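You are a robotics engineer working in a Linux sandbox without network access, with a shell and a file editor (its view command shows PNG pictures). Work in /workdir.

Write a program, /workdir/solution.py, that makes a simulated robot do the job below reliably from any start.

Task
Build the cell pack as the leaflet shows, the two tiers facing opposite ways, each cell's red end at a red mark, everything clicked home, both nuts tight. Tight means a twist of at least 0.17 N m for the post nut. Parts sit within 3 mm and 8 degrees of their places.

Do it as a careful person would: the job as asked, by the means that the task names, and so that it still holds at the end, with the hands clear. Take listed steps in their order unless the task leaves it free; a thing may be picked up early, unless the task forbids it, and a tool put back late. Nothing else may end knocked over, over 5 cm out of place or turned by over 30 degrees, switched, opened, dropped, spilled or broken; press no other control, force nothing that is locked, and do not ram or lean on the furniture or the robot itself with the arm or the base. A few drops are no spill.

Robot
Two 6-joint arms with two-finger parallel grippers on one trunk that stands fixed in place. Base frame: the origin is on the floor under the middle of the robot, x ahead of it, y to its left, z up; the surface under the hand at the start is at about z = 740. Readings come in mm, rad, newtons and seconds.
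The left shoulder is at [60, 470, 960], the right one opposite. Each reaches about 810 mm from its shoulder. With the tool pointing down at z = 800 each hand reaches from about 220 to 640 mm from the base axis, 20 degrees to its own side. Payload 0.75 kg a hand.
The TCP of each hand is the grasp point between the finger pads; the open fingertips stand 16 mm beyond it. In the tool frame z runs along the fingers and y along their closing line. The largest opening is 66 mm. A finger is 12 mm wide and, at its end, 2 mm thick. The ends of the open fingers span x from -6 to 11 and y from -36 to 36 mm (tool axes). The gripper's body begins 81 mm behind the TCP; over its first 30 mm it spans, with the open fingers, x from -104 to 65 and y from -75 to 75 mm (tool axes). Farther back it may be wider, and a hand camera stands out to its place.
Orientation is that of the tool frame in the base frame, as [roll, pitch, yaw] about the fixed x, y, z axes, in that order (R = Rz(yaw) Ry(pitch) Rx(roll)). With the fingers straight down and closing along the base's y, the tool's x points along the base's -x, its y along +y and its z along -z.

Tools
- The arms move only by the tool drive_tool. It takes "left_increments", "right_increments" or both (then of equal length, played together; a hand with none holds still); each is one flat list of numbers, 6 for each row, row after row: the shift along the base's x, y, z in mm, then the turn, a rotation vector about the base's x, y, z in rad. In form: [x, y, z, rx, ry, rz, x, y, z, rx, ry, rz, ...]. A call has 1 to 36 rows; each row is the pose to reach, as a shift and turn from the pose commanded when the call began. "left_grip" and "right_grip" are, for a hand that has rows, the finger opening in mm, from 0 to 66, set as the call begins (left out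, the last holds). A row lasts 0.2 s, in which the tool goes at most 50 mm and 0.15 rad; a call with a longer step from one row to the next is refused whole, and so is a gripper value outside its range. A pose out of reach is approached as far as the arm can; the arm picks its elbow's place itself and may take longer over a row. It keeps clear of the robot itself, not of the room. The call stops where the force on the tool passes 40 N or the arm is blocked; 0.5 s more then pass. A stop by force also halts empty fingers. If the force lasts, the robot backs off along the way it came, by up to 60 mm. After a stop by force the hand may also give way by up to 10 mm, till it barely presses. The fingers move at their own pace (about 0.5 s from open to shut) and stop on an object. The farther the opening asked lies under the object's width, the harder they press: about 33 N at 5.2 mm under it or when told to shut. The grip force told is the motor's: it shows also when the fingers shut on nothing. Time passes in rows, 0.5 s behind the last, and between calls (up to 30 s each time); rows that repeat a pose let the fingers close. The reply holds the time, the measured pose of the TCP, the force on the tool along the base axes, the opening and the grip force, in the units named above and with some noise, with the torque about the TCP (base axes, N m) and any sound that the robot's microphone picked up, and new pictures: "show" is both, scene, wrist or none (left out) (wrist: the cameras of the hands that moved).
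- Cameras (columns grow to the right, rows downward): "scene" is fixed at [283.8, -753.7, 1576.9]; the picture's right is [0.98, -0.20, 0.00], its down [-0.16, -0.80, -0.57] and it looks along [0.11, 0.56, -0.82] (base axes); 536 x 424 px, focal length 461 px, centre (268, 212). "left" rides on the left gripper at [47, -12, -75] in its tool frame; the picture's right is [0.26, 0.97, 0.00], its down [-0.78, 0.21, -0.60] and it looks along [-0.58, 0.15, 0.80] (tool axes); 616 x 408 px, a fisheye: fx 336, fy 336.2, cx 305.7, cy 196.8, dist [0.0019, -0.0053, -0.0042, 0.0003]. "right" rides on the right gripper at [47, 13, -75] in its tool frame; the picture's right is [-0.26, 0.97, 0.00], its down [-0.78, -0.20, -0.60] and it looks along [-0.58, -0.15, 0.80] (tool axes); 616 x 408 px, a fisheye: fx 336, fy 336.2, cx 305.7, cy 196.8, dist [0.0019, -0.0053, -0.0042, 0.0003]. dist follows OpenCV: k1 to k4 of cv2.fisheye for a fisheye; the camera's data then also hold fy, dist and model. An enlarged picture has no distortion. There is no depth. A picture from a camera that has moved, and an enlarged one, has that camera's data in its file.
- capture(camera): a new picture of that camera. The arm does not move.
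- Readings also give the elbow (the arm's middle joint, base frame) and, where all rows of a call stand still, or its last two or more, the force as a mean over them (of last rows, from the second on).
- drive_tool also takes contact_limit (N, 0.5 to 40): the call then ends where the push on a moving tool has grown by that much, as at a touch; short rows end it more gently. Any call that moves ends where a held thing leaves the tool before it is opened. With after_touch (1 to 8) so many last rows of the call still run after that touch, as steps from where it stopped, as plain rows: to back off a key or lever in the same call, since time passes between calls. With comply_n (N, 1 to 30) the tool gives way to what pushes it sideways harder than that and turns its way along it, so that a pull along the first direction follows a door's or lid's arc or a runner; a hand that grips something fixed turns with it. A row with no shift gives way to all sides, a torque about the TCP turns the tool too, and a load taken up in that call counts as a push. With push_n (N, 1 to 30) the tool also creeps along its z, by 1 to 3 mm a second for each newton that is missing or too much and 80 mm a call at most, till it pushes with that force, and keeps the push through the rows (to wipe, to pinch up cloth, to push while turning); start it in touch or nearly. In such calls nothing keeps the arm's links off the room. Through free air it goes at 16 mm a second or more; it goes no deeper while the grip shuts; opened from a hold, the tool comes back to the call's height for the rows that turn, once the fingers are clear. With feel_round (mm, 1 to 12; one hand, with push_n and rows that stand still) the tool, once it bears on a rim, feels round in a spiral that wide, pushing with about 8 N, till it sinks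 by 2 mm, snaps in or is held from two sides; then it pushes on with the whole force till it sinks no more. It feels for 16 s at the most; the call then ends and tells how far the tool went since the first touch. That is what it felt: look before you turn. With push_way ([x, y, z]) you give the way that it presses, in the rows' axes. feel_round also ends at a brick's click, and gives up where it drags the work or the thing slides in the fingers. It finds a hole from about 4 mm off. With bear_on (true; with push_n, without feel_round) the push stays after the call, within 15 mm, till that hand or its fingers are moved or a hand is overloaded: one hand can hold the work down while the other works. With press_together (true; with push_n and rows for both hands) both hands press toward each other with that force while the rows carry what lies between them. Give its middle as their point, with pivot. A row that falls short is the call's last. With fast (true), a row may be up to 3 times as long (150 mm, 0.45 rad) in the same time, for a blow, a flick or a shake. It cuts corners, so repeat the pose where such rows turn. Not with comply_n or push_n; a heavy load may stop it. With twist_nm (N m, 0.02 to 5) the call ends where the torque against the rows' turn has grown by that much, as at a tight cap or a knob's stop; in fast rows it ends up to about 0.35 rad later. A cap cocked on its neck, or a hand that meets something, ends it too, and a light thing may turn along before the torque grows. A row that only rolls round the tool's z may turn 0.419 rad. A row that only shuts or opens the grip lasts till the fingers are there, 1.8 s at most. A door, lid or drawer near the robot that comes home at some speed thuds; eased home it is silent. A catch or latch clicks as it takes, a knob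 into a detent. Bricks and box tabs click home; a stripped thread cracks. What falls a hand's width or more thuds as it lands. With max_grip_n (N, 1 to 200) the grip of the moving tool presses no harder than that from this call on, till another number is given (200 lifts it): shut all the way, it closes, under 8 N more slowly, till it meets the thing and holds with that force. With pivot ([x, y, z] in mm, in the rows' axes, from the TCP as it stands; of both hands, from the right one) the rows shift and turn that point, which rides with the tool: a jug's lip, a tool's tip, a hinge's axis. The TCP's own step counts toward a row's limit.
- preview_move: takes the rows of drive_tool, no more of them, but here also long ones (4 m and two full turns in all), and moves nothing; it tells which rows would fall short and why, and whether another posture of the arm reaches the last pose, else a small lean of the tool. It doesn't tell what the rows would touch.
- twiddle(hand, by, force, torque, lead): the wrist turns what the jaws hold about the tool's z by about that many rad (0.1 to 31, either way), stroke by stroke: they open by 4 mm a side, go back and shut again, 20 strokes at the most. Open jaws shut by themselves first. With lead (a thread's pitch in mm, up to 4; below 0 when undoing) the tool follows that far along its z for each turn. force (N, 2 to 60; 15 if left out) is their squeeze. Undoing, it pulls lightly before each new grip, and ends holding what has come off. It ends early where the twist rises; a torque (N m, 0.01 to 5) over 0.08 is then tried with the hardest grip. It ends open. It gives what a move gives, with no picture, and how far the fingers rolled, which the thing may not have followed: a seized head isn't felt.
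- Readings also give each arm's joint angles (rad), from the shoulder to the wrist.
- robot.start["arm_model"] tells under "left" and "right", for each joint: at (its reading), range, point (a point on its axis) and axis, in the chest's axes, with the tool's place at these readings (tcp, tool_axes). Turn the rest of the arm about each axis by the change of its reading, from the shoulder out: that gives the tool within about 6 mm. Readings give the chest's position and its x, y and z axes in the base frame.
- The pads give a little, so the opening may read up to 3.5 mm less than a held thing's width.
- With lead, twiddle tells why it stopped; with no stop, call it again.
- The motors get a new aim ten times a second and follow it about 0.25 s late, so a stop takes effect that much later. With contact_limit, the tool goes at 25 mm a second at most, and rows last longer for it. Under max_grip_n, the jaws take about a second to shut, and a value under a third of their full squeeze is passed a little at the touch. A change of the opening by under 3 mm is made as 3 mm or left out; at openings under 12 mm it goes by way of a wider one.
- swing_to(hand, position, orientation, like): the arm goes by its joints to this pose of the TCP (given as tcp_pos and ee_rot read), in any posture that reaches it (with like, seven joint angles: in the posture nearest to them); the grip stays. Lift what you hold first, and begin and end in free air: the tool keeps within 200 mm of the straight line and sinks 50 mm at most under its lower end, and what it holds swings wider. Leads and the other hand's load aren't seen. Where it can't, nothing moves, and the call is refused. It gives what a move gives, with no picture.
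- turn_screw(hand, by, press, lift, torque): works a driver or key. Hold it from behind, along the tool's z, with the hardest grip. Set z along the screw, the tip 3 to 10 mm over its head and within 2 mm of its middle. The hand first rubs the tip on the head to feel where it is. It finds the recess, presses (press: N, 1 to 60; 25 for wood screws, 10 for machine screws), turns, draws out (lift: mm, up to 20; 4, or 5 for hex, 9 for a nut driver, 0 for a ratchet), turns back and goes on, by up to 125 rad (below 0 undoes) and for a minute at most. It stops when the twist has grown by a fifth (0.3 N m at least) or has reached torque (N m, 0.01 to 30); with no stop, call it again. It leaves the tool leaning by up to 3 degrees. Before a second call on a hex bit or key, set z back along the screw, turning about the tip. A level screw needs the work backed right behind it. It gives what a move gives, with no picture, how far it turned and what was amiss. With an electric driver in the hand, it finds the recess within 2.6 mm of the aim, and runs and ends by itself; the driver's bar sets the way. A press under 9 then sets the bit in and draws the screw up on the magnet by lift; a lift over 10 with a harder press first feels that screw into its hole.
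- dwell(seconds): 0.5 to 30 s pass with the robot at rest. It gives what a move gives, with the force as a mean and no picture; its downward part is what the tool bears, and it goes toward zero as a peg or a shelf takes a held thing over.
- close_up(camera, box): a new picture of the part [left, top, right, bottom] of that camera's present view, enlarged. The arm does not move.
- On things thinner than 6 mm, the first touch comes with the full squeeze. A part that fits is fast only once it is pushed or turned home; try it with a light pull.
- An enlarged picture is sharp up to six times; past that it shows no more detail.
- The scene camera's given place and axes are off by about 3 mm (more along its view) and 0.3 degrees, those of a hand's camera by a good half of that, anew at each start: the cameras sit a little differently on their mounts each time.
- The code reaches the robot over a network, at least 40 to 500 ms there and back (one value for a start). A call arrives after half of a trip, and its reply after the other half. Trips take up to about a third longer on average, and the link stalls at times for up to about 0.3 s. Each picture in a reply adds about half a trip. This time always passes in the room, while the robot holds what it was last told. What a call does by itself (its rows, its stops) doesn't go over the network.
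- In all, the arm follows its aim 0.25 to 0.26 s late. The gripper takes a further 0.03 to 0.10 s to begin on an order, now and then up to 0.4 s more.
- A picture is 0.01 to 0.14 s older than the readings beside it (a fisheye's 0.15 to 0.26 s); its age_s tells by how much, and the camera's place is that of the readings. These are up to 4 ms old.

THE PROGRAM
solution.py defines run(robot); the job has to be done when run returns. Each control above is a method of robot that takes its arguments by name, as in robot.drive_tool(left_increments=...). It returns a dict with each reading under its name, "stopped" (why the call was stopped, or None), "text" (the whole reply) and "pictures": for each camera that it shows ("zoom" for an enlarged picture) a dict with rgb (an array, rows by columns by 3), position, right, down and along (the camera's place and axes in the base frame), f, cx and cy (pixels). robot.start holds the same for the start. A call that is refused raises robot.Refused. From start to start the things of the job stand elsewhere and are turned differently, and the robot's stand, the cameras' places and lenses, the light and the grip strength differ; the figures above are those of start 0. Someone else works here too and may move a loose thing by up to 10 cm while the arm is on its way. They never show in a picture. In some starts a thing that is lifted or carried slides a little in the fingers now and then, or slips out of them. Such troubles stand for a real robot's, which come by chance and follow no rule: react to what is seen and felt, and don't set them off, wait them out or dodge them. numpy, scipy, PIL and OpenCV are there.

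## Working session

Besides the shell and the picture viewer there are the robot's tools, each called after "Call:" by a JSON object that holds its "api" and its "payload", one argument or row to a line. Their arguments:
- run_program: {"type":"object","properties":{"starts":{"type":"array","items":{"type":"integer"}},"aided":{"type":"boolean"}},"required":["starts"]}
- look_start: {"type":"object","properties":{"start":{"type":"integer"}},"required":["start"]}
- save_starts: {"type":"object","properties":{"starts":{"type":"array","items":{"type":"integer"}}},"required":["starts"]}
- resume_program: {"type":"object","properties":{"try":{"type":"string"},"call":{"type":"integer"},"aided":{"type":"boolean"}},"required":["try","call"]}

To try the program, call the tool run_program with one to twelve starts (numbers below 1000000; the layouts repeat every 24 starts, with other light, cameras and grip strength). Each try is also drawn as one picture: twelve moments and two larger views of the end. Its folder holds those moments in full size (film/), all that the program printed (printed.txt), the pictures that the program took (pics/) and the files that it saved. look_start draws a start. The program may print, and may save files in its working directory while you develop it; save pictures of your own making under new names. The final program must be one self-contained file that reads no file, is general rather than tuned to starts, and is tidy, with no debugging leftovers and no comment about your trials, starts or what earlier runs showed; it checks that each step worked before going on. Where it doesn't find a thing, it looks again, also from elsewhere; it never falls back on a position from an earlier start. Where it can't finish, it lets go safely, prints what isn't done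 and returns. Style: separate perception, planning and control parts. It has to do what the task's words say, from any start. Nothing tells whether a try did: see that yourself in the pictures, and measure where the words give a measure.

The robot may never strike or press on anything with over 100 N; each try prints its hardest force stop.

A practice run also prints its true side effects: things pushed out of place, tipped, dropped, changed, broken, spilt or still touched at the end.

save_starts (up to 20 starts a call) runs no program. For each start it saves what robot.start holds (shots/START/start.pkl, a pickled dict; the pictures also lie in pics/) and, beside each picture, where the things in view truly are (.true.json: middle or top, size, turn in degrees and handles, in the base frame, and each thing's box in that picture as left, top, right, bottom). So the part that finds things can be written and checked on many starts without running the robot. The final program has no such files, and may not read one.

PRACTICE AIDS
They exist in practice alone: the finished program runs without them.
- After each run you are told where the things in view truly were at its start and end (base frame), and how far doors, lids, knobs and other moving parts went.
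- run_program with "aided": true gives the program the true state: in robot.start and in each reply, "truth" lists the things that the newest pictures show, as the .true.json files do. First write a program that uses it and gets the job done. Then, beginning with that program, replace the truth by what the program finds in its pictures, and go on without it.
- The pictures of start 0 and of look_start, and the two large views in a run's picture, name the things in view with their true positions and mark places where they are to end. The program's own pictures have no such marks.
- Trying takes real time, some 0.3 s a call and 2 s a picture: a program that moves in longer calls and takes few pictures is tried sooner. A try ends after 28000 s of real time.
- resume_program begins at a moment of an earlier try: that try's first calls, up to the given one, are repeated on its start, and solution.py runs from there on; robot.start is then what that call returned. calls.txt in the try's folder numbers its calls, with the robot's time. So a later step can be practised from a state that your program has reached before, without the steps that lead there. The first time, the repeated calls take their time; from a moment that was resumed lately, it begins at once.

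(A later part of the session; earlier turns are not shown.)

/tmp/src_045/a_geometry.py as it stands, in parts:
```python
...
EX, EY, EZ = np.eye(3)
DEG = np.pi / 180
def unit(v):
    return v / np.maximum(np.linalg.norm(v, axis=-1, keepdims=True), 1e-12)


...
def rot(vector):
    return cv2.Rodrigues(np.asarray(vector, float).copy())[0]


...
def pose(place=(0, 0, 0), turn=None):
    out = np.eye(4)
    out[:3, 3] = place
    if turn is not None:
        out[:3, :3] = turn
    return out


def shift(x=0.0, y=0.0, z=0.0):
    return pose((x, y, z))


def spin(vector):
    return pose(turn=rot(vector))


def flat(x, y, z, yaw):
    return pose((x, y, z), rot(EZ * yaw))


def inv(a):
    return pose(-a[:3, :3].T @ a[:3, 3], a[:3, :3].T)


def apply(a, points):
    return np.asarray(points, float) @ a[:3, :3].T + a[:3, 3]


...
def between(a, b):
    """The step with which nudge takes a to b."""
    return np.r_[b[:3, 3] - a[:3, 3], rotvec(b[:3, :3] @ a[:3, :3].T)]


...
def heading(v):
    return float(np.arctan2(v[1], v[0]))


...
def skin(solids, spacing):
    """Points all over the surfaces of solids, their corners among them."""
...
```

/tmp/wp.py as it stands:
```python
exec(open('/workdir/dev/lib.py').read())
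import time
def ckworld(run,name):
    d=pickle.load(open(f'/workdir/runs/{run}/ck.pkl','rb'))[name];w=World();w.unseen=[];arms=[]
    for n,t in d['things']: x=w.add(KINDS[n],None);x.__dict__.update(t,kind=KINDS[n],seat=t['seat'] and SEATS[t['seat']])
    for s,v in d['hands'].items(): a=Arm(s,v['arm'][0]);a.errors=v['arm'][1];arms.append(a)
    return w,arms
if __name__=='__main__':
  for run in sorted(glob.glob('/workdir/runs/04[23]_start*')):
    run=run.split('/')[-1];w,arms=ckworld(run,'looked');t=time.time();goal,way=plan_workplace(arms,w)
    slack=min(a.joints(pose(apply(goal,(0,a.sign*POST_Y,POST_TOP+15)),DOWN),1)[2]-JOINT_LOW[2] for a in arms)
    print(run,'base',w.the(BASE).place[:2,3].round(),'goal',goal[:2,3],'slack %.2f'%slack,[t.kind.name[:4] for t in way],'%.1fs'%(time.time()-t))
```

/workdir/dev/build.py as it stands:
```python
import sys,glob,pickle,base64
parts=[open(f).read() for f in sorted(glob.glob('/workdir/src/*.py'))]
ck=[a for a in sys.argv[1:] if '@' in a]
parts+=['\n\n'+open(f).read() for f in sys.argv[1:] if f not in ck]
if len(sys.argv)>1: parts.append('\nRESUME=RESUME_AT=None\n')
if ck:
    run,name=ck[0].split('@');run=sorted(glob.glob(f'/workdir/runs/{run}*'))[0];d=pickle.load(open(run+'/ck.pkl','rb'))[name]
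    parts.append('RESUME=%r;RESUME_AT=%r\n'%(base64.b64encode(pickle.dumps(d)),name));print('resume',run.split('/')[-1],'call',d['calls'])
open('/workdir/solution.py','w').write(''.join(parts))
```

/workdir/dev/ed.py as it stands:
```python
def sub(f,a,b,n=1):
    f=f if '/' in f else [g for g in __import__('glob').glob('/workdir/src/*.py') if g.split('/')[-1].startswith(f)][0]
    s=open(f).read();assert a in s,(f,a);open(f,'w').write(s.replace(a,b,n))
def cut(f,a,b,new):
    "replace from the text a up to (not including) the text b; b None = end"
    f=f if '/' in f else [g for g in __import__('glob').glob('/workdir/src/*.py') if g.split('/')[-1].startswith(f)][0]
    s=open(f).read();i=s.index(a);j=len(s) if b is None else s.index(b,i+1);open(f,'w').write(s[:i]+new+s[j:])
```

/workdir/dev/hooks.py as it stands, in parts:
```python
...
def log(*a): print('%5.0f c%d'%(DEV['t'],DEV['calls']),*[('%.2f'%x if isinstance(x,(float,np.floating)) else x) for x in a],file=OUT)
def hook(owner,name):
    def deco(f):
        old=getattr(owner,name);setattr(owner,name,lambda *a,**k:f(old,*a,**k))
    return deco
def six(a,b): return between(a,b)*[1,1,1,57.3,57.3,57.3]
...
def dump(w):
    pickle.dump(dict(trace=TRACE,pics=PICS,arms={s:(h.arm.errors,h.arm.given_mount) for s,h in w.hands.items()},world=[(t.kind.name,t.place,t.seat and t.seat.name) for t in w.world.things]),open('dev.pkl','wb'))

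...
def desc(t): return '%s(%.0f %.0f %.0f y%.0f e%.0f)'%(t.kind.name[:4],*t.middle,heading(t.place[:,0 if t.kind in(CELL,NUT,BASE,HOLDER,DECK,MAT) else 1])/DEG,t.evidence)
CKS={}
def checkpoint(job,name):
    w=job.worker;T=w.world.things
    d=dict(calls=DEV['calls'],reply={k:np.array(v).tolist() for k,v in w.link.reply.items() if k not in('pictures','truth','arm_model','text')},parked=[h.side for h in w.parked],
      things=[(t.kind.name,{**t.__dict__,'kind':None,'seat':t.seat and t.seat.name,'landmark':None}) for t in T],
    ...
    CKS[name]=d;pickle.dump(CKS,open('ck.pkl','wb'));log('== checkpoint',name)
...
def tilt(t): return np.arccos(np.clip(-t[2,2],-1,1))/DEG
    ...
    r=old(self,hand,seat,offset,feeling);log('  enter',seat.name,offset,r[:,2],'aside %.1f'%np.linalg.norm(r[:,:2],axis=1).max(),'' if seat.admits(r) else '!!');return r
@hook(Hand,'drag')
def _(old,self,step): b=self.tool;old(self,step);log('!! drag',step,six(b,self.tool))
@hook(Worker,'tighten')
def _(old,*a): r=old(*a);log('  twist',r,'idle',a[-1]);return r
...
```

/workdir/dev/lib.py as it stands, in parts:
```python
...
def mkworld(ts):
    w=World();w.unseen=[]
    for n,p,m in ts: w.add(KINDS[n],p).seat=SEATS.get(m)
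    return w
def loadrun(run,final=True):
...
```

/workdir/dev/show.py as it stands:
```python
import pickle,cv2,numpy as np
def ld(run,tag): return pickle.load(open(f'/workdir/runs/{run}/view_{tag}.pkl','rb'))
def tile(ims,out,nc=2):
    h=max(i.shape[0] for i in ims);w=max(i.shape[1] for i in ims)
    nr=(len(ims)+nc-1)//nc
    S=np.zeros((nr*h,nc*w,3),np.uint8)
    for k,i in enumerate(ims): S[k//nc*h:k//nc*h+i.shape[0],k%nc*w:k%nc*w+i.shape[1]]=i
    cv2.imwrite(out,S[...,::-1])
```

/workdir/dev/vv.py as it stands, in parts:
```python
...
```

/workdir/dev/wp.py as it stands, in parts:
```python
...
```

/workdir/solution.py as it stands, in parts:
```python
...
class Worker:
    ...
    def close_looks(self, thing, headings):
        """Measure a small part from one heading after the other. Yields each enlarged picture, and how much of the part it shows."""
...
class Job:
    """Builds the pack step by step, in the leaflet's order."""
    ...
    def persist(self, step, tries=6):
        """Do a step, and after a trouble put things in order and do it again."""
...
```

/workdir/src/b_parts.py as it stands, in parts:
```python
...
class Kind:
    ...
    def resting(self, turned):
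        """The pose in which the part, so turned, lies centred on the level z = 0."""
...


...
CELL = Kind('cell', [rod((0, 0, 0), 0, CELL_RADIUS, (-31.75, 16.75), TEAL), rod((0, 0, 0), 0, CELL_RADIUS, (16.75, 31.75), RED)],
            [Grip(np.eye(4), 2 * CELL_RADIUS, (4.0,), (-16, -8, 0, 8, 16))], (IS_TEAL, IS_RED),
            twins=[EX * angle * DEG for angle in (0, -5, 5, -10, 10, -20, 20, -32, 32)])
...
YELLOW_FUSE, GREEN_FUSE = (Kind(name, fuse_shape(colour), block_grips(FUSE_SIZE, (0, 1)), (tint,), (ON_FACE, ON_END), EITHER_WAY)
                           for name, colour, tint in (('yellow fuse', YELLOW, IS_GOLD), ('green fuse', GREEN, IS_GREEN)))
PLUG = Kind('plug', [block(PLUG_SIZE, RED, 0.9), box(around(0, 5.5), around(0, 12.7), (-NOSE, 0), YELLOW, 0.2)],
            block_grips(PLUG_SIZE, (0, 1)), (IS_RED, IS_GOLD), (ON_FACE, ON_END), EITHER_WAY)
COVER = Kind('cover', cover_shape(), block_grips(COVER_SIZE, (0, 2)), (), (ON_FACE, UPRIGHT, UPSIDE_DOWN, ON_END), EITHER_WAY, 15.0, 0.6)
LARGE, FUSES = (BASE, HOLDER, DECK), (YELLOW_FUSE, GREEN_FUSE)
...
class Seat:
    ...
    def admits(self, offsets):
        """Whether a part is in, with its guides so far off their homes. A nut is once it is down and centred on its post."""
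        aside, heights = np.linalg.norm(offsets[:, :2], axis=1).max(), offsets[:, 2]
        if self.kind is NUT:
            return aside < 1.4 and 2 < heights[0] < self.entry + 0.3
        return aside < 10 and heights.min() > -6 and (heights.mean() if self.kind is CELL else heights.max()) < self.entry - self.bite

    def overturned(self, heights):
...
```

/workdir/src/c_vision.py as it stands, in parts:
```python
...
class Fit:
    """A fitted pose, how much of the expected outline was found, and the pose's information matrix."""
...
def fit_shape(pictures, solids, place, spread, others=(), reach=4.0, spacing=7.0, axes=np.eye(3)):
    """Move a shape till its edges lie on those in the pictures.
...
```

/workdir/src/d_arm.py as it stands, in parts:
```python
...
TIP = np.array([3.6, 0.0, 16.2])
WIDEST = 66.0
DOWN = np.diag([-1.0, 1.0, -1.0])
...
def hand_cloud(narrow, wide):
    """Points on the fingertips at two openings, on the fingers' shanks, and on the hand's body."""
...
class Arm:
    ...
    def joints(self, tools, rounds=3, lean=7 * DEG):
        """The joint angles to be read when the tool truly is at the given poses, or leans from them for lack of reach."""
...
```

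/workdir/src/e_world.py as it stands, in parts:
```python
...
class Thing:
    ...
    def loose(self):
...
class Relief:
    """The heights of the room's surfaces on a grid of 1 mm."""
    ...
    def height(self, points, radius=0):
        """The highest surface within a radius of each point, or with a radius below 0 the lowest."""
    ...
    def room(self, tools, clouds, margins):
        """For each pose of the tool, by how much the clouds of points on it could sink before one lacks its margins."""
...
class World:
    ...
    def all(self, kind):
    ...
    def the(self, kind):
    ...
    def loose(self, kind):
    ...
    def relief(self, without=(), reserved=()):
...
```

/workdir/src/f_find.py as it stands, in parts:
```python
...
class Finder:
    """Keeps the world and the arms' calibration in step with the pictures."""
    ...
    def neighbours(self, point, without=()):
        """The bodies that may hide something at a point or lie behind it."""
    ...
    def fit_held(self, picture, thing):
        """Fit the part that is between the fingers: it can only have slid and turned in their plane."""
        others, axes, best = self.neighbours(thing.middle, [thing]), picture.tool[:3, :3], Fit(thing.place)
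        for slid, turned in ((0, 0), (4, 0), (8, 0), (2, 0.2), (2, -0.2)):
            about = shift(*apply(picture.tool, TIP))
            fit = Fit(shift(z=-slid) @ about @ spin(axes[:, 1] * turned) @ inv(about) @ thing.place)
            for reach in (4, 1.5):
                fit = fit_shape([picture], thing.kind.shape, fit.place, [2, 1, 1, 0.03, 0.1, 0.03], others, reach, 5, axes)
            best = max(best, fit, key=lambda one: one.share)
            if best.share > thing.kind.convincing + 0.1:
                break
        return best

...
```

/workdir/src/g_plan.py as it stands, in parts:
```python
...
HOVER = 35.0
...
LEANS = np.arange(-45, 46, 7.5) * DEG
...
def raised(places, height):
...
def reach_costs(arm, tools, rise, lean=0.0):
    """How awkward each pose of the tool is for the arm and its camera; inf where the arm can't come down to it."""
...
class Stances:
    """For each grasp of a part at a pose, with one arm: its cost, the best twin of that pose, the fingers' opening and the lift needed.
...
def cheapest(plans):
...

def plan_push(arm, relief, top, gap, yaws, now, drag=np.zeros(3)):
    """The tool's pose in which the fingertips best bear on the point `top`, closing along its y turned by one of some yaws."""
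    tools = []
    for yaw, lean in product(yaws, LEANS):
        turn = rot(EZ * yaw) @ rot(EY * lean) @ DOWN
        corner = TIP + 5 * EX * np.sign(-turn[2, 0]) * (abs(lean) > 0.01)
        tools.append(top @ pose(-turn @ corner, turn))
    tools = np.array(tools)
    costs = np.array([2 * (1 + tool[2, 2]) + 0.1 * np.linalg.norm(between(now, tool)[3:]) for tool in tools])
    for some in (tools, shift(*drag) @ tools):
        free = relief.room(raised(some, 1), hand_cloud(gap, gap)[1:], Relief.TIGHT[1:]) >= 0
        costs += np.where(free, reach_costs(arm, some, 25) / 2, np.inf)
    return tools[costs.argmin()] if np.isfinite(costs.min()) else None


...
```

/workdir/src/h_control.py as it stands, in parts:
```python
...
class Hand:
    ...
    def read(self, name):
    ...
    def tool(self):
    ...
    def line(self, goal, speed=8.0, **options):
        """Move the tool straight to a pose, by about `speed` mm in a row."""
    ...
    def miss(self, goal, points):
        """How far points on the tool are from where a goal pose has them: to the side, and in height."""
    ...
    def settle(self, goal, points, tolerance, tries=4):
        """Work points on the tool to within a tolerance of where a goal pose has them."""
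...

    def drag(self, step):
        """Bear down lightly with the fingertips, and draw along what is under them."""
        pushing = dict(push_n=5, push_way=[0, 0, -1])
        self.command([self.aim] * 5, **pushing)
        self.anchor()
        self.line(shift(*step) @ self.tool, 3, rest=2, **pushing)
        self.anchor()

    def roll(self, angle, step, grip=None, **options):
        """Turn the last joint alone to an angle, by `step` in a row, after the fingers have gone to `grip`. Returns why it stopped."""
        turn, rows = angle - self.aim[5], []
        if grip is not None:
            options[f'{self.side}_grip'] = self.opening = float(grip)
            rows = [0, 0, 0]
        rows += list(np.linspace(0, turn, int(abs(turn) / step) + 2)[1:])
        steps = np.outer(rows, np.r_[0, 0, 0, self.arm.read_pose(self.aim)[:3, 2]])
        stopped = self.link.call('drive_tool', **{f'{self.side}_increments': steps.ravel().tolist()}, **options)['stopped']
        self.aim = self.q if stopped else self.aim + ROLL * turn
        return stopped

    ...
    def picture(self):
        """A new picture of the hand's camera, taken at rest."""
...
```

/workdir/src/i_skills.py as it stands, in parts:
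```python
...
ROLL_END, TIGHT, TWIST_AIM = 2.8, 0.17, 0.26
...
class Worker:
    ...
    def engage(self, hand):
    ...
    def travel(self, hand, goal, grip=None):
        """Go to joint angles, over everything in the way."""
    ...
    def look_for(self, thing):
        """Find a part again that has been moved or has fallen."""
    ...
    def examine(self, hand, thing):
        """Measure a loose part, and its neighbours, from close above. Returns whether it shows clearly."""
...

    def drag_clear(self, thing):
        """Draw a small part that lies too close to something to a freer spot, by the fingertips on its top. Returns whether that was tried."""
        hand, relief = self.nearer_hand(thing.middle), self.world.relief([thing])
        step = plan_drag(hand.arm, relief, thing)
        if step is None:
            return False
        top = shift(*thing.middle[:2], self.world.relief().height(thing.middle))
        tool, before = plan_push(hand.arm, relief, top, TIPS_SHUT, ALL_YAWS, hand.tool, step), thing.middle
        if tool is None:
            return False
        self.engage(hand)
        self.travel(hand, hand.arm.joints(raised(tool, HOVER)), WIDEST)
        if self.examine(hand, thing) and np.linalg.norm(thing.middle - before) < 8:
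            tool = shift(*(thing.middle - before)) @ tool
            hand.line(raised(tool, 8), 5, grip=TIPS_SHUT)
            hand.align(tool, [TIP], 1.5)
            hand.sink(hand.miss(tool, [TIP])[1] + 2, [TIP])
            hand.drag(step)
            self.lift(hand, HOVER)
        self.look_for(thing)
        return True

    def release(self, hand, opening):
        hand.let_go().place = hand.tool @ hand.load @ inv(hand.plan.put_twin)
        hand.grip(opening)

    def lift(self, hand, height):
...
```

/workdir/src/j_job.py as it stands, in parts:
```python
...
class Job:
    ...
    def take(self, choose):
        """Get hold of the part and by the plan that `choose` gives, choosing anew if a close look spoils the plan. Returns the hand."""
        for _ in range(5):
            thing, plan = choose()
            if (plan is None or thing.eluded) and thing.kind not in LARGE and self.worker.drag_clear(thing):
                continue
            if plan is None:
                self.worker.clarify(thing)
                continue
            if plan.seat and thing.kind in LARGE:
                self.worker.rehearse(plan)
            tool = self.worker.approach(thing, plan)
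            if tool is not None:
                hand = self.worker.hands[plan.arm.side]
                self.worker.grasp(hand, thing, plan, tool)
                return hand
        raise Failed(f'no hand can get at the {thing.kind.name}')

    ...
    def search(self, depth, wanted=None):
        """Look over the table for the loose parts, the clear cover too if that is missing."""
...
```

```bash
cd /workdir; cat > dev/heldcover.py <<'E'
exec(open('/workdir/dev/lib.py').read())
import re
def hyp(F,picture,thing,slid,turned):
    others, axes = F.neighbours(thing.middle, [thing]), picture.tool[:3, :3]
    about = shift(*apply(picture.tool, TIP))
    fit = Fit(shift(z=-slid) @ about @ spin(axes[:, 1] * turned) @ inv(about) @ thing.place)
    for reach in (4, 1.5): fit = fit_shape([picture], thing.kind.shape, fit.place, [2, 1, 1, 0.03, 0.1, 0.03], others, reach, 5, axes)
    return fit
for run in sorted(sum([glob.glob(f'/workdir/runs/{p}*') for p in sys.argv[1:]],[])):
    run=run.split('/')[-1];L=open(f'/workdir/runs/{run}/log.txt').read().split('\n');calls=[];on=False
    for l in L:
        m=re.search(r'approach . (\w+)\(.* to (.*)',l)
        if m: on=m.group(1)=='cove' and m.group(2)=='cover';first=True
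        if on and ' held ' in l: calls.append((int(l.split()[1][1:]),first));first=False
    A,pics,_=loadrun(run,False)
    for n,first in calls:
        p=[p for p in pics if p.number<=n][-1];W=mkworld(p.world);t=W.the(COVER);t.held=True;F=Finder(W,list(A.values()))
        if first: load=nom=inv(p.tool)@t.place
        t.place=p.tool@load;fs=[hyp(F,p,t,*h) for h in ((0,0),(4,0),(8,0),(0,.2),(0,-.2))]
        if fs[0].share>.45: load=inv(p.tool)@fs[0].place
        print(run[9:],n,' '.join('%.2f/%d'%(f.share,f.count) for f in fs),(between(nom,load)*[1,1,1,57,57,57]).round(1))
E
python3 dev/heldcover.py 047
```

```text
51 1078 0.70/57 0.57/42 0.84/73 0.57/48 0.40/30 [ 0.3  0.2  0.4  0.6  1.1 -0.3]
51 1082 0.63/51 0.40/34 0.85/69 0.28/21 0.32/22 [ 0.3  0.2  0.4  0.6  1.  -0.4]
51 1091 0.53/38 0.59/54 0.67/61 0.45/40 0.52/42 [ 0.2  0.2  0.5  0.7  2.  -0.3]
51 1095 0.73/62 0.77/66 0.79/71 0.40/35 0.32/21 [ 1.   0.2  0.7  0.7  2.2 -0.3]
51 1099 0.72/62 0.70/61 0.78/71 0.49/36 0.31/25 [ 1.   0.2  0.7  0.7  2.2 -0.3]
51 1109 0.60/49 0.61/71 0.85/79 0.36/34 0.33/29 [ 0.9  0.1  0.8  0.6  1.9 -0.6]
52 1079 0.63/49 0.62/45 0.64/46 0.50/31 0.72/57 [-0.4 -0.1 -0.1 -0.5 -2.8  0.8]
52 1083 0.70/57 0.64/49 0.52/37 0.59/44 0.67/55 [-0.1 -0.1 -0.2 -0.5 -2.1  0.2]
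52 1096 0.69/53 0.75/58 0.65/53 0.50/48 0.66/50 [-0.4 -0.1 -0.  -0.6 -2.6  0. ]
52 1100 0.71/63 0.63/51 0.66/58 0.49/38 0.79/71 [-0.8 -0.1  0.1 -0.7 -3.7  0.1]
52 1104 0.65/60 0.62/55 0.67/68 0.52/43 0.63/56 [-1.  -0.1  0.  -0.6 -3.9  0. ]
52 1117 0.65/58 0.60/53 0.56/54 0.56/46 0.57/51 [-1.  -0.1 -0.  -0.5 -4.  -0.1]
53 1110 0.81/48 0.86/54 0.87/53 0.53/61 0.91/77 [-0.7 -0.5 -0.3 -0.9 -1.1  0.7]
53 1114 0.89/52 0.77/42 0.71/42 0.51/43 0.89/81 [-0.7 -0.5 -0.3 -0.9 -1.1  0.8]
53 1123 0.81/51 0.57/51 0.78/52 0.56/45 0.71/74 [-2.9 -0.4 -0.9 -0.7 -0.9  0.4]
55 1209 0.96/48 0.92/47 0.94/48 0.63/30 0.47/24 [ 0.4  0.2 -0.   0.4 -0.1  0.4]
55 1213 0.94/47 0.96/48 0.91/43 0.60/29 0.52/28 [ 0.5  0.2 -0.   0.4 -0.   0.4]
55 1222 1.00/38 1.00/37 0.89/30 0.62/24 0.52/25 [0.6 0.1 0.  0.3 0.1 0.5]
55 1226 0.98/90 0.96/68 0.96/49 0.99/47 0.98/60 [ 0.3 -0.2 -0.3  1.7 -0.3  0.9]
56 1086 0.86/44 0.86/44 0.94/49 0.65/32 0.53/28 [-0.   0.1 -0.   0.2  0.9  0.2]
56 1090 0.96/49 0.69/45 0.95/48 0.59/29 0.56/32 [ 0.   0.2 -0.1  0.3  1.   0.2]
56 1104 0.89/49 0.94/77 0.97/51 0.85/35 0.86/54 [ 1.1  0.3  0.1  0.3 -2.2  0.9]
58 1144 0.66/50 0.64/48 0.52/47 0.39/29 0.55/45 [-0.3  0.5 -0.2  0.9  0.2 -0.5]
58 1148 0.61/47 0.59/45 0.82/64 0.53/43 0.33/21 [ 0.1  0.3 -0.2  0.4  1.  -0.1]
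58 1157 0.71/57 0.72/59 0.83/93 0.48/44 0.58/43 [ 0.4  0.3 -0.1  0.4  1.5 -0.2]
61 1359 0.69/34 0.96/50 0.98/52 0.76/36 0.93/50 [ 0.4  0.4 -0.1  0.7 -0.8  0.2]
61 1363 0.88/45 0.58/30 0.99/52 0.64/32 0.61/31 [ 0.5  0.4 -0.   0.8 -0.5  0.3]
61 1376 0.97/48 0.91/48 0.76/68 0.98/47 0.85/51 [ 1.4  0.4  0.1  0.7 -3.9  0.6]
62 1130 0.92/46 0.92/47 0.98/51 0.89/67 0.51/27 [ 1.   0.2  0.1  0.2 -2.7  0.9]
62 1134 0.92/46 0.92/47 0.98/52 0.92/69 0.45/15 [ 1.2  0.2  0.1  0.2 -2.6  1. ]
62 1152 0.82/69 0.97/48 0.96/48 0.97/72 0.88/45 [ 1.  -0.5 -0.1  1.6 -2.8  1.5]
63 1278 0.64/33 0.50/24 0.95/58 0.69/35 0.53/28 [ 0.4 -0.2  0.  -0.2 -1.1 -0.2]
63 1282 0.62/34 0.91/56 0.95/59 0.63/32 0.45/25 [ 0.5 -0.1  0.1 -0.3 -0.8 -0.1]
63 1289 0.71/38 0.49/27 0.98/60 0.65/33 0.53/39 [ 0.1 -0.3 -0.  -0.6 -0.2  0.1]
63 1340 0.52/40 0.81/69 0.80/67 0.53/44 0.37/27 [ 0.2 -0.2  0.1 -0.3 -1.1 -0.8]
63 1344 0.47/39 0.57/54 0.68/62 0.50/42 0.33/25 [ 0.3 -0.1  0.1 -0.2 -0.7 -0.7]
63 1357 0.66/48 0.84/96 0.81/67 0.51/46 0.59/58 [ 0.9  0.4 -0.   0.5  0.   0.6]
64 1224 0.94/84 0.88/76 0.56/50 0.57/87 0.38/73 [-0.7  0.1 -0.2 -0.3 -0.  -0.4]
64 1228 0.95/86 0.74/72 0.62/50 0.49/47 0.48/46 [-0.8  0.4 -0.  -0.8 -0.1 -0.3]
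64 1235 0.94/85 0.83/80 0.69/50 0.65/32 0.49/43 [-1.5  0.1 -0.4 -0.6 -1.  -0.1]
67 1159 0.68/38 0.69/37 0.83/57 0.66/34 0.52/28 [-1.  -0.1 -0.3 -0.4  0.8  0.6]
67 1163 0.78/45 0.84/50 0.99/64 0.81/45 0.48/28 [-1.  -0.2 -0.3 -0.5  0.8  0.7]
67 1176 0.55/36 0.42/33 0.81/82 0.62/37 0.47/37 [-1.2 -0.2 -0.3 -0.7  0.1  1.2]
```

```bash
cd /workdir; cp -r src /tmp/src_047; cat src/a_geometry.py | grep -n "^def \|^class \|^[A-Z]" ; sed -n '/^def thinned/,/^$/p;/^def skin/,/^$/p;/^def flat/,/^$/p' src/a_geometry.py; python3 - <<'E'
exec(open('/workdir/dev/ed.py').read())
sub('b',"""            return aside < 1.4 and 2 < heights[0] < self.entry + 0.3
        return aside < 10 and heights.min() > -6 and (heights.mean() if self.kind is CELL else heights.max()) < self.entry - self.bite
""","""            return 2 < heights[0] and (heights[0] < self.entry + 0.3 if aside < 1.4 else aside < 2.2 and heights[0] < self.entry - 1)
        if self.kind is CELL:
            return aside < 10 and heights.min() > -6 and heights.mean() < self.entry - self.bite
        return aside < 5 and heights.min() > -6 and heights.max() < self.entry - self.bite
""")
sub('f','''        """Fit the part that is between the fingers: it can only have slid and turned in their plane."""
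''','''        """Fit the part that is between the fingers: it can only have slid and turned in their plane.

        The clear cover has so many edges that it seems to fit wherever it is tried, so it is tried only where it was.
        """
''')
sub('f',"for slid, turned in ((0, 0), (4, 0), (8, 0), (2, 0.2), (2, -0.2)):","for slid, turned in ((0, 0), (4, 0), (8, 0), (2, 0.2), (2, -0.2))[:1 if thing.kind is COVER else None]:")
E
```

```text
13:EX, EY, EZ = np.eye(3)
14:DEG = np.pi / 180
17:def unit(v):
21:def wrap(angle, period=2 * np.pi):
25:def rot(vector):
29:def rotvec(matrix):
33:def pose(place=(0, 0, 0), turn=None):
41:def shift(x=0.0, y=0.0, z=0.0):
45:def spin(vector):
49:def flat(x, y, z, yaw):
53:def inv(a):
57:def apply(a, points):
61:def nudge(a, step):
66:def between(a, b):
71:def ramp(value, zero, one):
75:def heading(v):
79:class Solid:
113:def moved(solids, place):
117:def corners(xs, ys, zs):
121:def box(xs, ys, zs, colour, bevel=0.0, traced=True):
129:def rod(middle, axis, radius, span, colour, sides=24, traced=True):
137:def around(middle, size):
141:def thinned(points, spacing):
145:def skin(solids, spacing):
def flat(x, y, z, yaw):
    return pose((x, y, z), rot(EZ * yaw))

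def thinned(points, spacing):
    return points[np.unique(np.round(points / spacing).astype(int), axis=0, return_index=True)[1]]

def skin(solids, spacing):
    """Points all over the surfaces of solids, their corners among them."""
    points = [solid.points for solid in solids]
    for triangle in np.concatenate([solid.triangles for solid in solids]):
        count = int(np.linalg.norm(triangle - np.roll(triangle, 1, 0), axis=1).max() / spacing) + 1
        a, b = np.triu_indices(count + 1)
        points.append(np.stack([a, b - a, count - b], 1) @ triangle / count)
    return thinned(np.vstack(points), spacing)
```

```bash
cd /workdir; python3 - <<'E'
exec(open('/workdir/dev/ed.py').read())
cut('g',"def plan_push(",None,'''def fingertip_poses(spot, yaws):
    """The tool's poses that have the fingertips' lowest corner at a spot, closing along its y turned by one of some yaws."""
    tools = []
    for yaw, lean in product(yaws, LEANS):
        turn = rot(EZ * yaw) @ rot(EY * lean) @ DOWN
        corner = TIP + 5 * EX * np.sign(-turn[2, 0]) * (abs(lean) > 0.01)
        tools.append(spot @ pose(-turn @ corner, turn))
    return np.array(tools)


def plan_push(arm, relief, top, gap, yaws, now):
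    """The tool's pose in which the fingertips best press on the spot `top`."""
    tools = fingertip_poses(top, yaws)
    costs = np.array([2 * (1 + tool[2, 2]) + 0.1 * np.linalg.norm(between(now, tool)[3:]) for tool in tools])
    free = relief.room(raised(tools, 1), hand_cloud(gap, gap)[1:], Relief.TIGHT[1:]) >= 0
    costs += np.where(free, reach_costs(arm, tools, 25), np.inf)
    return tools[costs.argmin()] if np.isfinite(costs.min()) else None


def clearing_shifts(arms, relief, thing):
    """Level shifts over free ground that give the fingers more room round a cramped or leaning part, the best first."""
    def cost(step):
        spot = thing.middle + step
        place = shift(*spot[:2], relief.height(spot, -5)) @ lying
        stances = [Stances(arm, relief, thing.kind, place, ((22, 0.0), (16, 0.7), (10, 2.0)), 1.0) for arm in arms]
        return min(stance.costs.min() for stance in stances) + np.linalg.norm(step) / 80

    axis = np.abs(thing.place[2, :3]).argmax()
    up = thing.place[:3, axis] * np.sign(thing.place[2, axis])
    lying = thing.kind.resting(spin(unit(np.cross(up, EZ)) * np.arccos(min(up[2], 1))) @ thing.place)
    lying = shift(*-apply(lying, thing.kind.shape[0].middle)[:2]) @ lying
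    points = thing.middle + (apply(thing.place, thing.kind.skin) - thing.middle) * [0.9, 0.9, 1]
    ceiling, shares = np.maximum(points[:, 2] + 2, relief.height(points)), np.linspace(0, 1, 20)[:, None, None]
    steps = [rot(EZ * towards * DEG) @ EX * length for length in (14, 22, 32, 48, 70, 100, 140) for towards in range(0, 360, 15)]
    steps = [step for step in steps if (relief.height(points + shares * step) <= ceiling).all()
             and relief.height(thing.middle + step, -5) > points[:, 2].min() - 2.5]
    costs, worst = np.array([cost(step) for step in steps]), cost(np.zeros(3)) - 0.7 if up[2] > 0.95 else np.inf
    return [steps[k] for k in np.argsort(costs) if costs[k] < worst]


class Shove:
    """How an arm shoves a small part by a `step`: with the fingertips a `gap` apart, from the pose `tool` just behind the part."""

    ROOM, DEPTH = ((2, 1), (3, 1), (11, 4)), 6.0

    def __init__(self, arm, relief, thing, step):
        way = flat(*thing.middle, heading(step))
        body = apply(inv(way) @ thing.place, skin(thing.kind.shape[:1], 2.0))
        rear = body[body[:, 0] < body[:, 0].min() + 7]
        self.arm, self.step, self.gap = arm, step + 3 * unit(step), float(max(round(0.3 * np.ptp(body[:, 1])), 3))
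        clouds, part = hand_cloud(self.gap, self.gap), Relief([(thing.kind.shape, thing.place)])
        tools = fingertip_poses(way @ shift(rear[:, 0].min(), 0, rear[:, 2].max() - self.DEPTH), (0, np.pi))
        for _ in range(15):
            tools[part.room(tools, clouds, self.ROOM) < 0, :3, 3] -= 2 * unit(step)
        costs = reach_costs(arm, tools, HOVER) + reach_costs(arm, shift(*self.step) @ tools, HOVER)
        for share in np.linspace(0, 1, 12):
            costs[relief.room(shift(*share * self.step) @ tools, clouds, self.ROOM) < 0] = np.inf
        self.cost, self.tool = costs.min(), tools[costs.argmin()]


def plan_shove(arms, relief, thing):
    """The shove that best frees a cramped or leaning part; None if none is of use."""
    plans = (cheapest(Shove(arm, relief, thing, step) for arm in arms) for step in clearing_shifts(arms, relief, thing))
    return next(filter(None, plans), None)
''')
cut('h',"    def drag(self, step):","    def roll(","")
cut('i',"    def drag_clear(","    def release(",'''    def shove(self, thing):
        """Push a small part that lies too close to something to a freer spot. Returns whether that was tried."""
        plan, before = plan_shove(self.finder.arms, self.world.relief([thing]), thing), thing.middle
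        if plan is None:
            return False
        hand = self.hands[plan.arm.side]
        self.engage(hand)
        self.travel(hand, hand.arm.joints(raised(plan.tool, HOVER)), WIDEST)
        if self.examine(hand, thing) and np.linalg.norm(thing.middle - before) < 5:
            start = shift(*(thing.middle - before)) @ plan.tool
            hand.line(raised(start, 14), 5, grip=plan.gap)
            hand.settle(raised(start, 14), [TIP], 1.5)
            hand.line(start, 4)
            hand.settle(start, [TIP], 1.5)
            if hand.miss(start, [TIP])[1] < 3:
                hand.line(shift(*plan.step) @ start, 4, rest=1)
                hand.line(shift(*plan.step - 6 * unit(plan.step)) @ start, 4)
                thing.place = shift(*plan.step) @ thing.place
            self.lift(hand, HOVER)
        self.look_for(thing)
        return True

''')
sub('j','self.worker.drag_clear(thing)','self.worker.shove(thing)')
sub('/workdir/dev/hooks.py',"""@hook(Hand,'drag')
def _(old,self,step): b=self.tool;old(self,step);log('!! drag',step,six(b,self.tool))
""","""@hook(Worker,'shove')
def _(old,self,t): d=desc(t);r=old(self,t);log('!! shoved',d,r,*[desc(x) for x in self.world.loose(t.kind)][-2:]);return r
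_plan_shove=plan_shove
def plan_shove(*a):
    p=_plan_shove(*a)
    if p: log('!! shove',p.arm.side[0],p.step,'gap',p.gap,'tilt%.0f'%tilt(p.tool),apply(p.tool,TIP))
    return p
""")
E
sed -n 1,30p src/f_find.py | grep -n "arms"; cat > dev/shv.py <<'E'
exec(open('/workdir/dev/wp.py').read().split('if __name__')[0])
for run,ck,kinds in (('047_start48','green fuse',[COVER]),('047_start61','yellow fuse',[GREEN_FUSE]),('047_start53','right nut',FUSES),('047_start53','near',FUSES)):
    w,arms=ckworld(run,ck)
    for k in kinds:
        t=w.loose(k)[0];t0=time.time();r=w.relief([t]);s=clearing_shifts(arms,r,t);t1=time.time();p=plan_shove(arms,r,t)
        print(run,desc(t),len(s),'%.1fs %.1fs'%(t1-t0,time.time()-t1),s[0].round() if s else '',p and (p.arm.side,p.step.round(),p.gap,'%.1f'%p.cost,apply(p.tool,TIP).round(1)))
E
python3 dev/shv.py
```

```text
22:    """Keeps the world and the arms' calibration in step with the pictures."""
24:    def __init__(self, world, arms):
25:        self.world, self.calibration = world, Calibration(arms)
047_start48 cove(385 -12 762 y-100 e0) 1 1.7s 1.5s [ -0. -70.   0.] ('left', array([ -0., -73.,   0.]), 16.0, '0.2', array([385.5,  37.9, 767.1]))
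047_start61 gree(387 -110 754 y-30 e70) 6 0.6s 0.9s [-10.  10.   0.] None
047_start53 yell(302 6 745 y-22 e43) 47 3.7s 3.9s [-14.   0.   0.] ('left', array([-12.,  22.,   0.]), 10.0, '0.1', array([314.7, -15.7, 750.5]))
047_start53 gree(357 -38 764 y-113 e25) 0 1.7s 1.7s  None
047_start53 yell(300 8 745 y-22 e40) 49 4.1s 4.5s [-10.  10.   0.] ('right', array([-8., 15.,  0.]), 10.0, '0.1', array([312.5, -13.9, 748.3]))
047_start53 gree(357 -38 764 y-113 e25) 0 1.7s 1.8s  None
```

```bash
cd /workdir; cat > dev/rel.py <<'E'
exec(open('/workdir/dev/wp.py').read().split('if __name__')[0])
def relim(w,t,half=60,z=4):
    r=w.relief();c=t.middle;X,Y=np.meshgrid(np.arange(c[0]+half,c[0]-half,-1/z),np.arange(c[1]+half,c[1]-half,-1/z),indexing='ij')
    h=r.height(np.stack([X,Y],-1));im=cv2.applyColorMap(np.clip((h-738)*7,0,255).astype(np.uint8),cv2.COLORMAP_TURBO);return im
if __name__=='__main__':
    ims=[]
    for run,ck,k in (('047_start61','yellow fuse',GREEN_FUSE),('047_start53','near',GREEN_FUSE),('047_start53','near',YELLOW_FUSE)):
        w,arms=ckworld(run,ck);t=w.loose(k)[0];ims.append(relim(w,t,55));print(t.place[:3].round(2))
    cv2.imwrite('/workdir/v/a.png',np.hstack(ims))
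E
python3 dev/rel.py
```

```text
[[   0.01    0.87   -0.5   392.02]
 [   0.01   -0.5    -0.87 -100.86]
 [  -1.      0.01   -0.01  754.19]]
[[  0.94  -0.02   0.34 353.17]
 [  0.34  -0.04  -0.94 -27.73]
 [  0.03   1.    -0.03 764.45]]
[[  0.31   0.87  -0.38 304.1 ]
 [ -0.13  -0.36  -0.93  17.53]
 [ -0.94   0.34   0.   744.75]]
```

View /workdir/v/a.png

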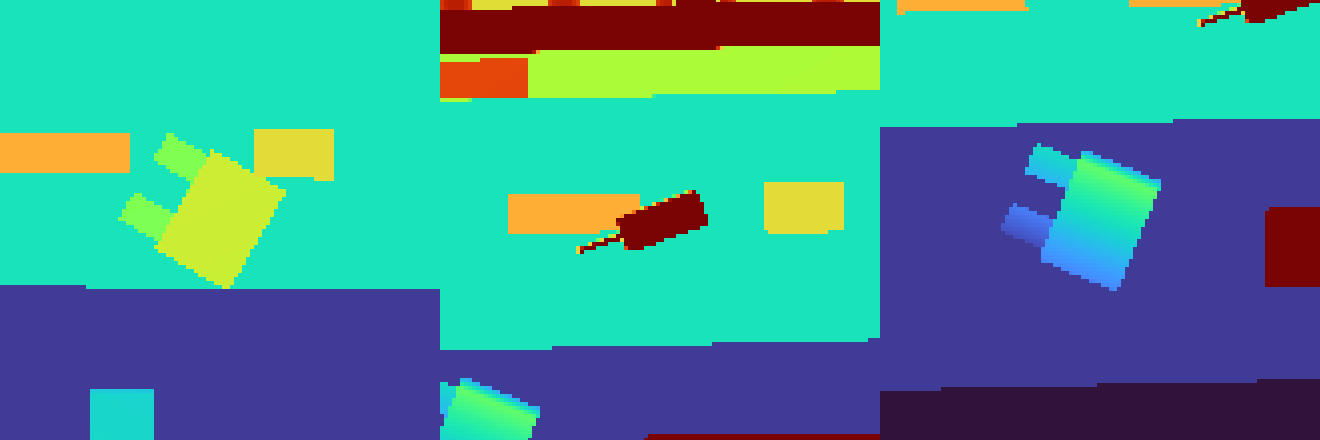

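```bash
cd /workdir; grep -n "measure \(green\|yellow\)" runs/047_start53/log.txt | cut -c1-110; python3 dev/vv.py 047_start53:957,958,980,1028,1029,1050,1056
```

```text
377: 1721 c956   measure yellow fuse 0.82 224 [-0.87  0.4   1.98  4.06 -2.68  1.56]
384: 1778 c982   measure yellow fuse 0.88 160 [ 0.51  2.68 -2.81  2.19  0.16 -0.13]
404: 1838 c1021   measure green fuse 0.77 252 [   1.85  -21.77    7.57   55.68   14.86 -169.48]
406: 1848 c1026   measure green fuse 0.80 282 [-0.06  0.1   0.04  0.74 -0.35  0.27]
413: 1900 c1051   measure green fuse 0.81 301 [  0.19   4.7    6.86  -3.69 -30.14  19.6 ]
416: 1910 c1056   measure green fuse 0.98 292 [-0.76  0.19  0.52 -1.41  0.14 -0.81]
```

View /workdir/v/a.png

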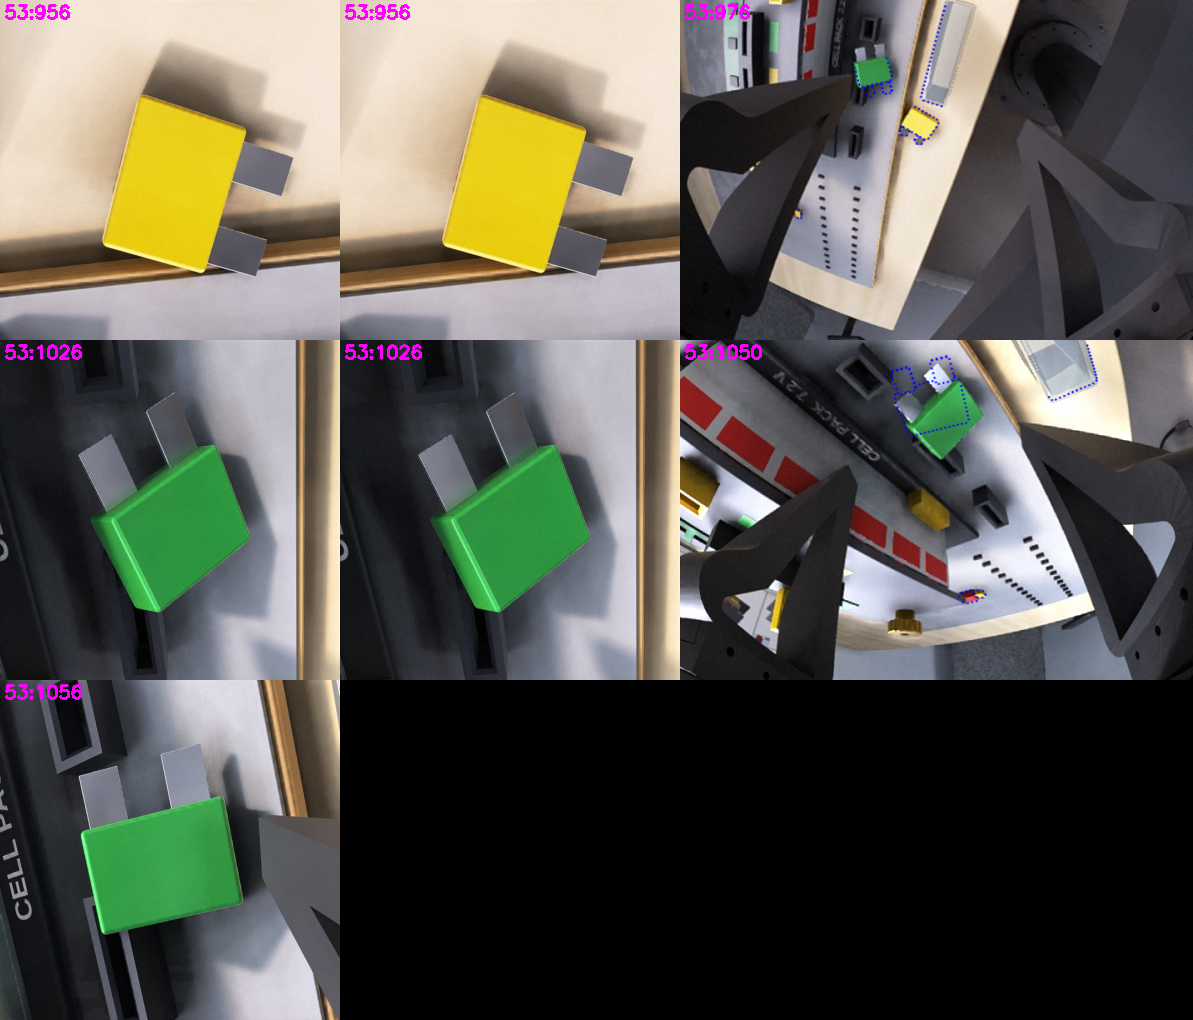

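```bash
cd /workdir; python3 - <<'E'
exec(open('/workdir/dev/ed.py').read())
sub('g',"def __init__(self, arm, relief, thing, step):","def __init__(self, arm, relief, thing, step, spread):")
sub('g',"round(0.3 * np.ptp(body[:, 1]))","round(spread * np.ptp(body[:, 1]))")
sub('g',"""    plans = (cheapest(Shove(arm, relief, thing, step) for arm in arms) for step in clearing_shifts(arms, relief, thing))
""","""    plans = (cheapest(Shove(arm, relief, thing, step, spread) for arm in arms)
             for spread, step in product((0.3, 0), clearing_shifts(arms, relief, thing)))
""")
E
cat > dev/shv.py <<'E'
exec(open('/workdir/dev/wp.py').read().split('if __name__')[0])
def go(run,w,arms,t):
    t0=time.time();r=w.relief([t]);s=clearing_shifts(arms,r,t);t1=time.time();p=plan_shove(arms,r,t)
    print(run,desc(t),len(s),'%.1fs %.1fs'%(t1-t0,time.time()-t1),[tuple(x[:2].round()) for x in s[:6]] if not p else '',p and (p.arm.side,p.step.round(),p.gap,'%.1f'%p.cost,apply(p.tool,TIP).round(1)))
for run,ck,kinds in (('047_start48','green fuse',[COVER]),('047_start61','yellow fuse',[GREEN_FUSE])):
    w,arms=ckworld(run,ck)
    for k in kinds: go(run,w,arms,w.loose(k)[0])
for run,n,k in (('047_start53',957,YELLOW_FUSE),('047_start53',1027,GREEN_FUSE),('047_start53',1057,GREEN_FUSE),('047_start63',1472,PLUG),('047_start63',1660,PLUG)):
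    A,pics,_=loadrun(run,False);p=[p for p in pics if p.number>=n][0];w=mkworld(p.world)
    if not w.loose(k): p=[p for p in pics if p.number>=n and any(t[0]==k.name for t in p.world)][0];w=mkworld(p.world)
    go(run,w,list(A.values()),w.loose(k)[0])
E
python3 dev/shv.py 2>&1 | sed 's/np.float64//g'
```

```text
047_start48 cove(385 -12 762 y-100 e0) 1 1.8s 1.5s  ('left', array([ -0., -73.,   0.]), 16.0, '0.2', array([385.5,  37.9, 767.1]))
047_start61 gree(387 -110 754 y-30 e70) 6 0.7s 1.4s [((-10.0), (10.0)), ((-11.0), (-19.0)), ((-12.0), (7.0)), ((-12.0), (-7.0)), ((-10.0), (-10.0)), ((-7.0), (-12.0))] None
047_start53 yell(301 6 744 y-16 e0) 37 5.3s 7.4s  ('left', array([-13.,  49.,   0.]), 11.0, '1.3', array([309.4, -24.3, 744.9]))
047_start53 gree(350 -32 754 y-165 e0) 1 0.3s 0.3s [((-16.0), (-16.0))] None
047_start53 gree(442 -65 862 y-89 e0) 0 0.3s 0.2s [] None
047_start63 plug(465 -47 812 y104 e0) 2 1.0s 1.1s [((34.0), (-34.0)), ((23.0), (-23.0))] None
047_start63 plug(470 -55 812 y92 e0) 5 1.1s 1.8s [((-34.0), (-34.0)), ((28.0), (-16.0)), ((16.0), (-16.0)), ((-23.0), (-23.0)), ((19.0), (-11.0))] None
```

```bash
cd /workdir; sed -i "s/^for run,n,k in .*/for run,n,k in (('047_start53',1026,GREEN_FUSE),('047_start53',1056,GREEN_FUSE),('047_start53',982,YELLOW_FUSE)):/" dev/shv.py; python3 dev/shv.py 2>&1 | sed 's/np.float64//g' | tail -3
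```

```text
047_start53 gree(351 -38 762 y-161 e0) 15 2.6s 2.8s  ('right', array([-13.,  49.,   0.]), 8.0, '0.0', array([358.6, -66.7, 768.7]))
047_start53 gree(347 -36 762 y-179 e0) 11 2.9s 2.8s  ('right', array([-13.,  49.,   0.]), 10.0, '0.0', array([355.4, -68.1, 766.9]))
047_start53 yell(302 6 745 y-16 e0) 37 5.2s 5.6s  ('left', array([-12.,  22.,   0.]), 10.0, '1.2', array([315. , -16.9, 745.6]))
```

```bash
cd /workdir; cat > dev/x7.py <<'E'
def run(robot):
    j=Job(robot);w=DEV['W']=j.worker
    try:
        j.persist(j.look_around);j.persist(j.draw_base_near);checkpoint(j,'near')
        for k in (YELLOW_FUSE,GREEN_FUSE,COVER,PLUG):
            t=j.world.loose(k)[0];list(w.close_looks(t,[0.5]))
            j.persist(lambda:w.shove(j.world.loose(k)[0]))
        j.persist(j.withdraw);print('done')
    except Failed as e: print('gave up',e)
    except Exception: log(traceback.format_exc());print('crash',traceback.format_exc()[-300:])
    finally: dump(w)
@hook(Hand,'line')
def _(old,self,goal,*a,**k):
    old(self,goal,*a,**k)
    if 'near' in CKS: log('    line miss',six(goal,self.tool),self.read('force'))
E
python3 dev/build.py dev/hooks.py dev/x7.py; sed -i 's/cost(np.zeros(3)) - 0.7 if up\[2\] > 0.95 else np.inf/np.inf/' solution.py; grep -n "costs, worst" solution.py
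```

```text
1631:    costs, worst = np.array([cost(step) for step in steps]), np.inf
```

Call:
{"api": "run_program", "payload": {
  "starts": [53,48]
}}

```text
start 53: the program ran to its end; ended at 639 s after 300 calls; force stops 0; side effects: none; picture: runs/048_start53/film.png
truly, at the start (base frame, mm): pack base middle [528.0, -57.0, 782.0], turned -89.0 degrees; upper cell holder middle [526.0, 213.0, 761.0], turned 91.0 degrees; fuse deck middle [536.0, -327.0, 767.0], turned -89.0 degrees; lithium cell middle [378.0, 115.0, 759.0], turned -89.0 degrees; lithium cell middle [452.0, 124.0, 759.0], turned 172.0 degrees; lithium cell middle [377.0, 191.0, 759.0], turned 91.0 degrees; lithium cell middle [376.0, 229.0, 759.0], turned -89.0 degrees; lithium cell middle [389.0, 398.0, 749.0], turned 90.0 degrees; lithium cell middle [375.0, 305.0, 759.0], turned 91.0 degrees; lithium cell middle [326.0, -215.0, 759.0], turned -123.0 degrees; lithium cell middle [385.0, -272.0, 759.0], turned -89.0 degrees; lithium cell middle [309.0, -331.0, 755.0], turned -119.0 degrees; lithium cell middle [261.0, -362.0, 749.0], turned -35.0 degrees; lithium cell middle [387.0, -386.0, 759.0], turned 91.0 degrees; lithium cell middle [459.0, -416.0, 759.0], turned 157.0 degrees; post nut middle [352.0, -112.0, 758.0], turned -77.0 degrees
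truly, at the end (base frame, mm): pack base middle [444.0, -33.0, 782.0], turned -88.0 degrees; upper cell holder middle [526.0, 213.0, 761.0], turned 91.0 degrees; fuse deck middle [536.0, -327.0, 767.0], turned -89.0 degrees; lithium cell middle [378.0, 115.0, 759.0], turned -89.0 degrees; lithium cell middle [293.0, 132.0, 749.0], turned 179.0 degrees; lithium cell middle [377.0, 191.0, 759.0], turned 91.0 degrees; lithium cell middle [376.0, 229.0, 759.0], turned -89.0 degrees; lithium cell middle [389.0, 398.0, 749.0], turned 90.0 degrees; lithium cell middle [375.0, 305.0, 759.0], turned 91.0 degrees; lithium cell middle [325.0, -215.0, 759.0], turned -123.0 degrees; lithium cell middle [385.0, -272.0, 759.0], turned -89.0 degrees; lithium cell middle [309.0, -331.0, 755.0], turned -119.0 degrees; lithium cell middle [261.0, -362.0, 749.0], turned -35.0 degrees; lithium cell middle [387.0, -386.0, 759.0], turned 91.0 degrees; lithium cell middle [459.0, -416.0, 759.0], turned 157.0 degrees; post nut middle [352.0, -112.0, 758.0], turned -77.0 degrees
crash );return r
                                   ~~~^^^^^^^^
  File "solution.py", line 2153, in shove
    plan, before = plan_shove(self.finder.arms, self.world.relief([thing]), thing), thing.middle
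                              ^^^^^^^^^^^^^^^^
AttributeError: 'Finder' object has no attribute 'arms'

start 48: the program ran to its end; ended at 437 s after 212 calls; force stops 0; side effects: none; picture: runs/048_start48/film.png
truly, at the start (base frame, mm): pack base middle [520.0, -122.0, 782.0], turned -91.0 degrees; upper cell holder middle [527.0, 148.0, 761.0], turned 89.0 degrees; fuse deck middle [519.0, -392.0, 767.0], turned -91.0 degrees; lithium cell middle [333.0, 23.0, 759.0], turned 10.0 degrees; lithium cell middle [442.0, 91.0, 759.0], turned 15.0 degrees; lithium cell middle [377.0, 132.0, 759.0], turned 89.0 degrees; lithium cell middle [266.0, 127.0, 749.0], turned 0.0 degrees; lithium cell middle [334.0, 272.0, 759.0], turned 149.0 degrees; lithium cell middle [427.0, 278.0, 759.0], turned -144.0 degrees; lithium cell middle [308.0, -295.0, 759.0], turned -87.0 degrees; lithium cell middle [370.0, -332.0, 759.0], turned -91.0 degrees; lithium cell middle [255.0, -393.0, 749.0], turned 32.0 degrees; lithium cell middle [369.0, -408.0, 759.0], turned -91.0 degrees; lithium cell middle [441.0, -463.0, 759.0], turned 166.0 degrees; lithium cell middle [291.0, -506.0, 749.0], turned 177.0 degrees; post nut middle [401.0, -210.0, 758.0], turned 174.0 degrees
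truly, at the end (base frame, mm): pack base middle [479.0, 4.0, 782.0], turned -90.0 degrees; upper cell holder middle [558.0, 404.0, 751.0], turned 89.0 degrees; fuse deck middle [519.0, -392.0, 767.0], turned -91.0 degrees; lithium cell middle [333.0, 23.0, 759.0], turned 10.0 degrees; lithium cell middle [448.0, 190.0, 759.0], turned 0.0 degrees; lithium cell middle [377.0, 132.0, 759.0], turned 89.0 degrees; lithium cell middle [266.0, 127.0, 749.0], turned 0.0 degrees; lithium cell middle [334.0, 272.0, 759.0], turned 149.0 degrees; lithium cell middle [427.0, 278.0, 759.0], turned -144.0 degrees; lithium cell middle [308.0, -295.0, 759.0], turned -87.0 degrees; lithium cell middle [370.0, -332.0, 759.0], turned -91.0 degrees; lithium cell middle [255.0, -393.0, 749.0], turned 32.0 degrees; lithium cell middle [369.0, -408.0, 759.0], turned -91.0 degrees; lithium cell middle [441.0, -463.0, 759.0], turned 166.0 degrees; lithium cell middle [291.0, -506.0, 749.0], turned 177.0 degrees; post nut middle [401.0, -210.0, 758.0], turned 174.0 degrees
crash );return r
                                   ~~~^^^^^^^^
  File "solution.py", line 2153, in shove
    plan, before = plan_shove(self.finder.arms, self.world.relief([thing]), thing), thing.middle
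                              ^^^^^^^^^^^^^^^^
AttributeError: 'Finder' object has no attribute 'arms'
```

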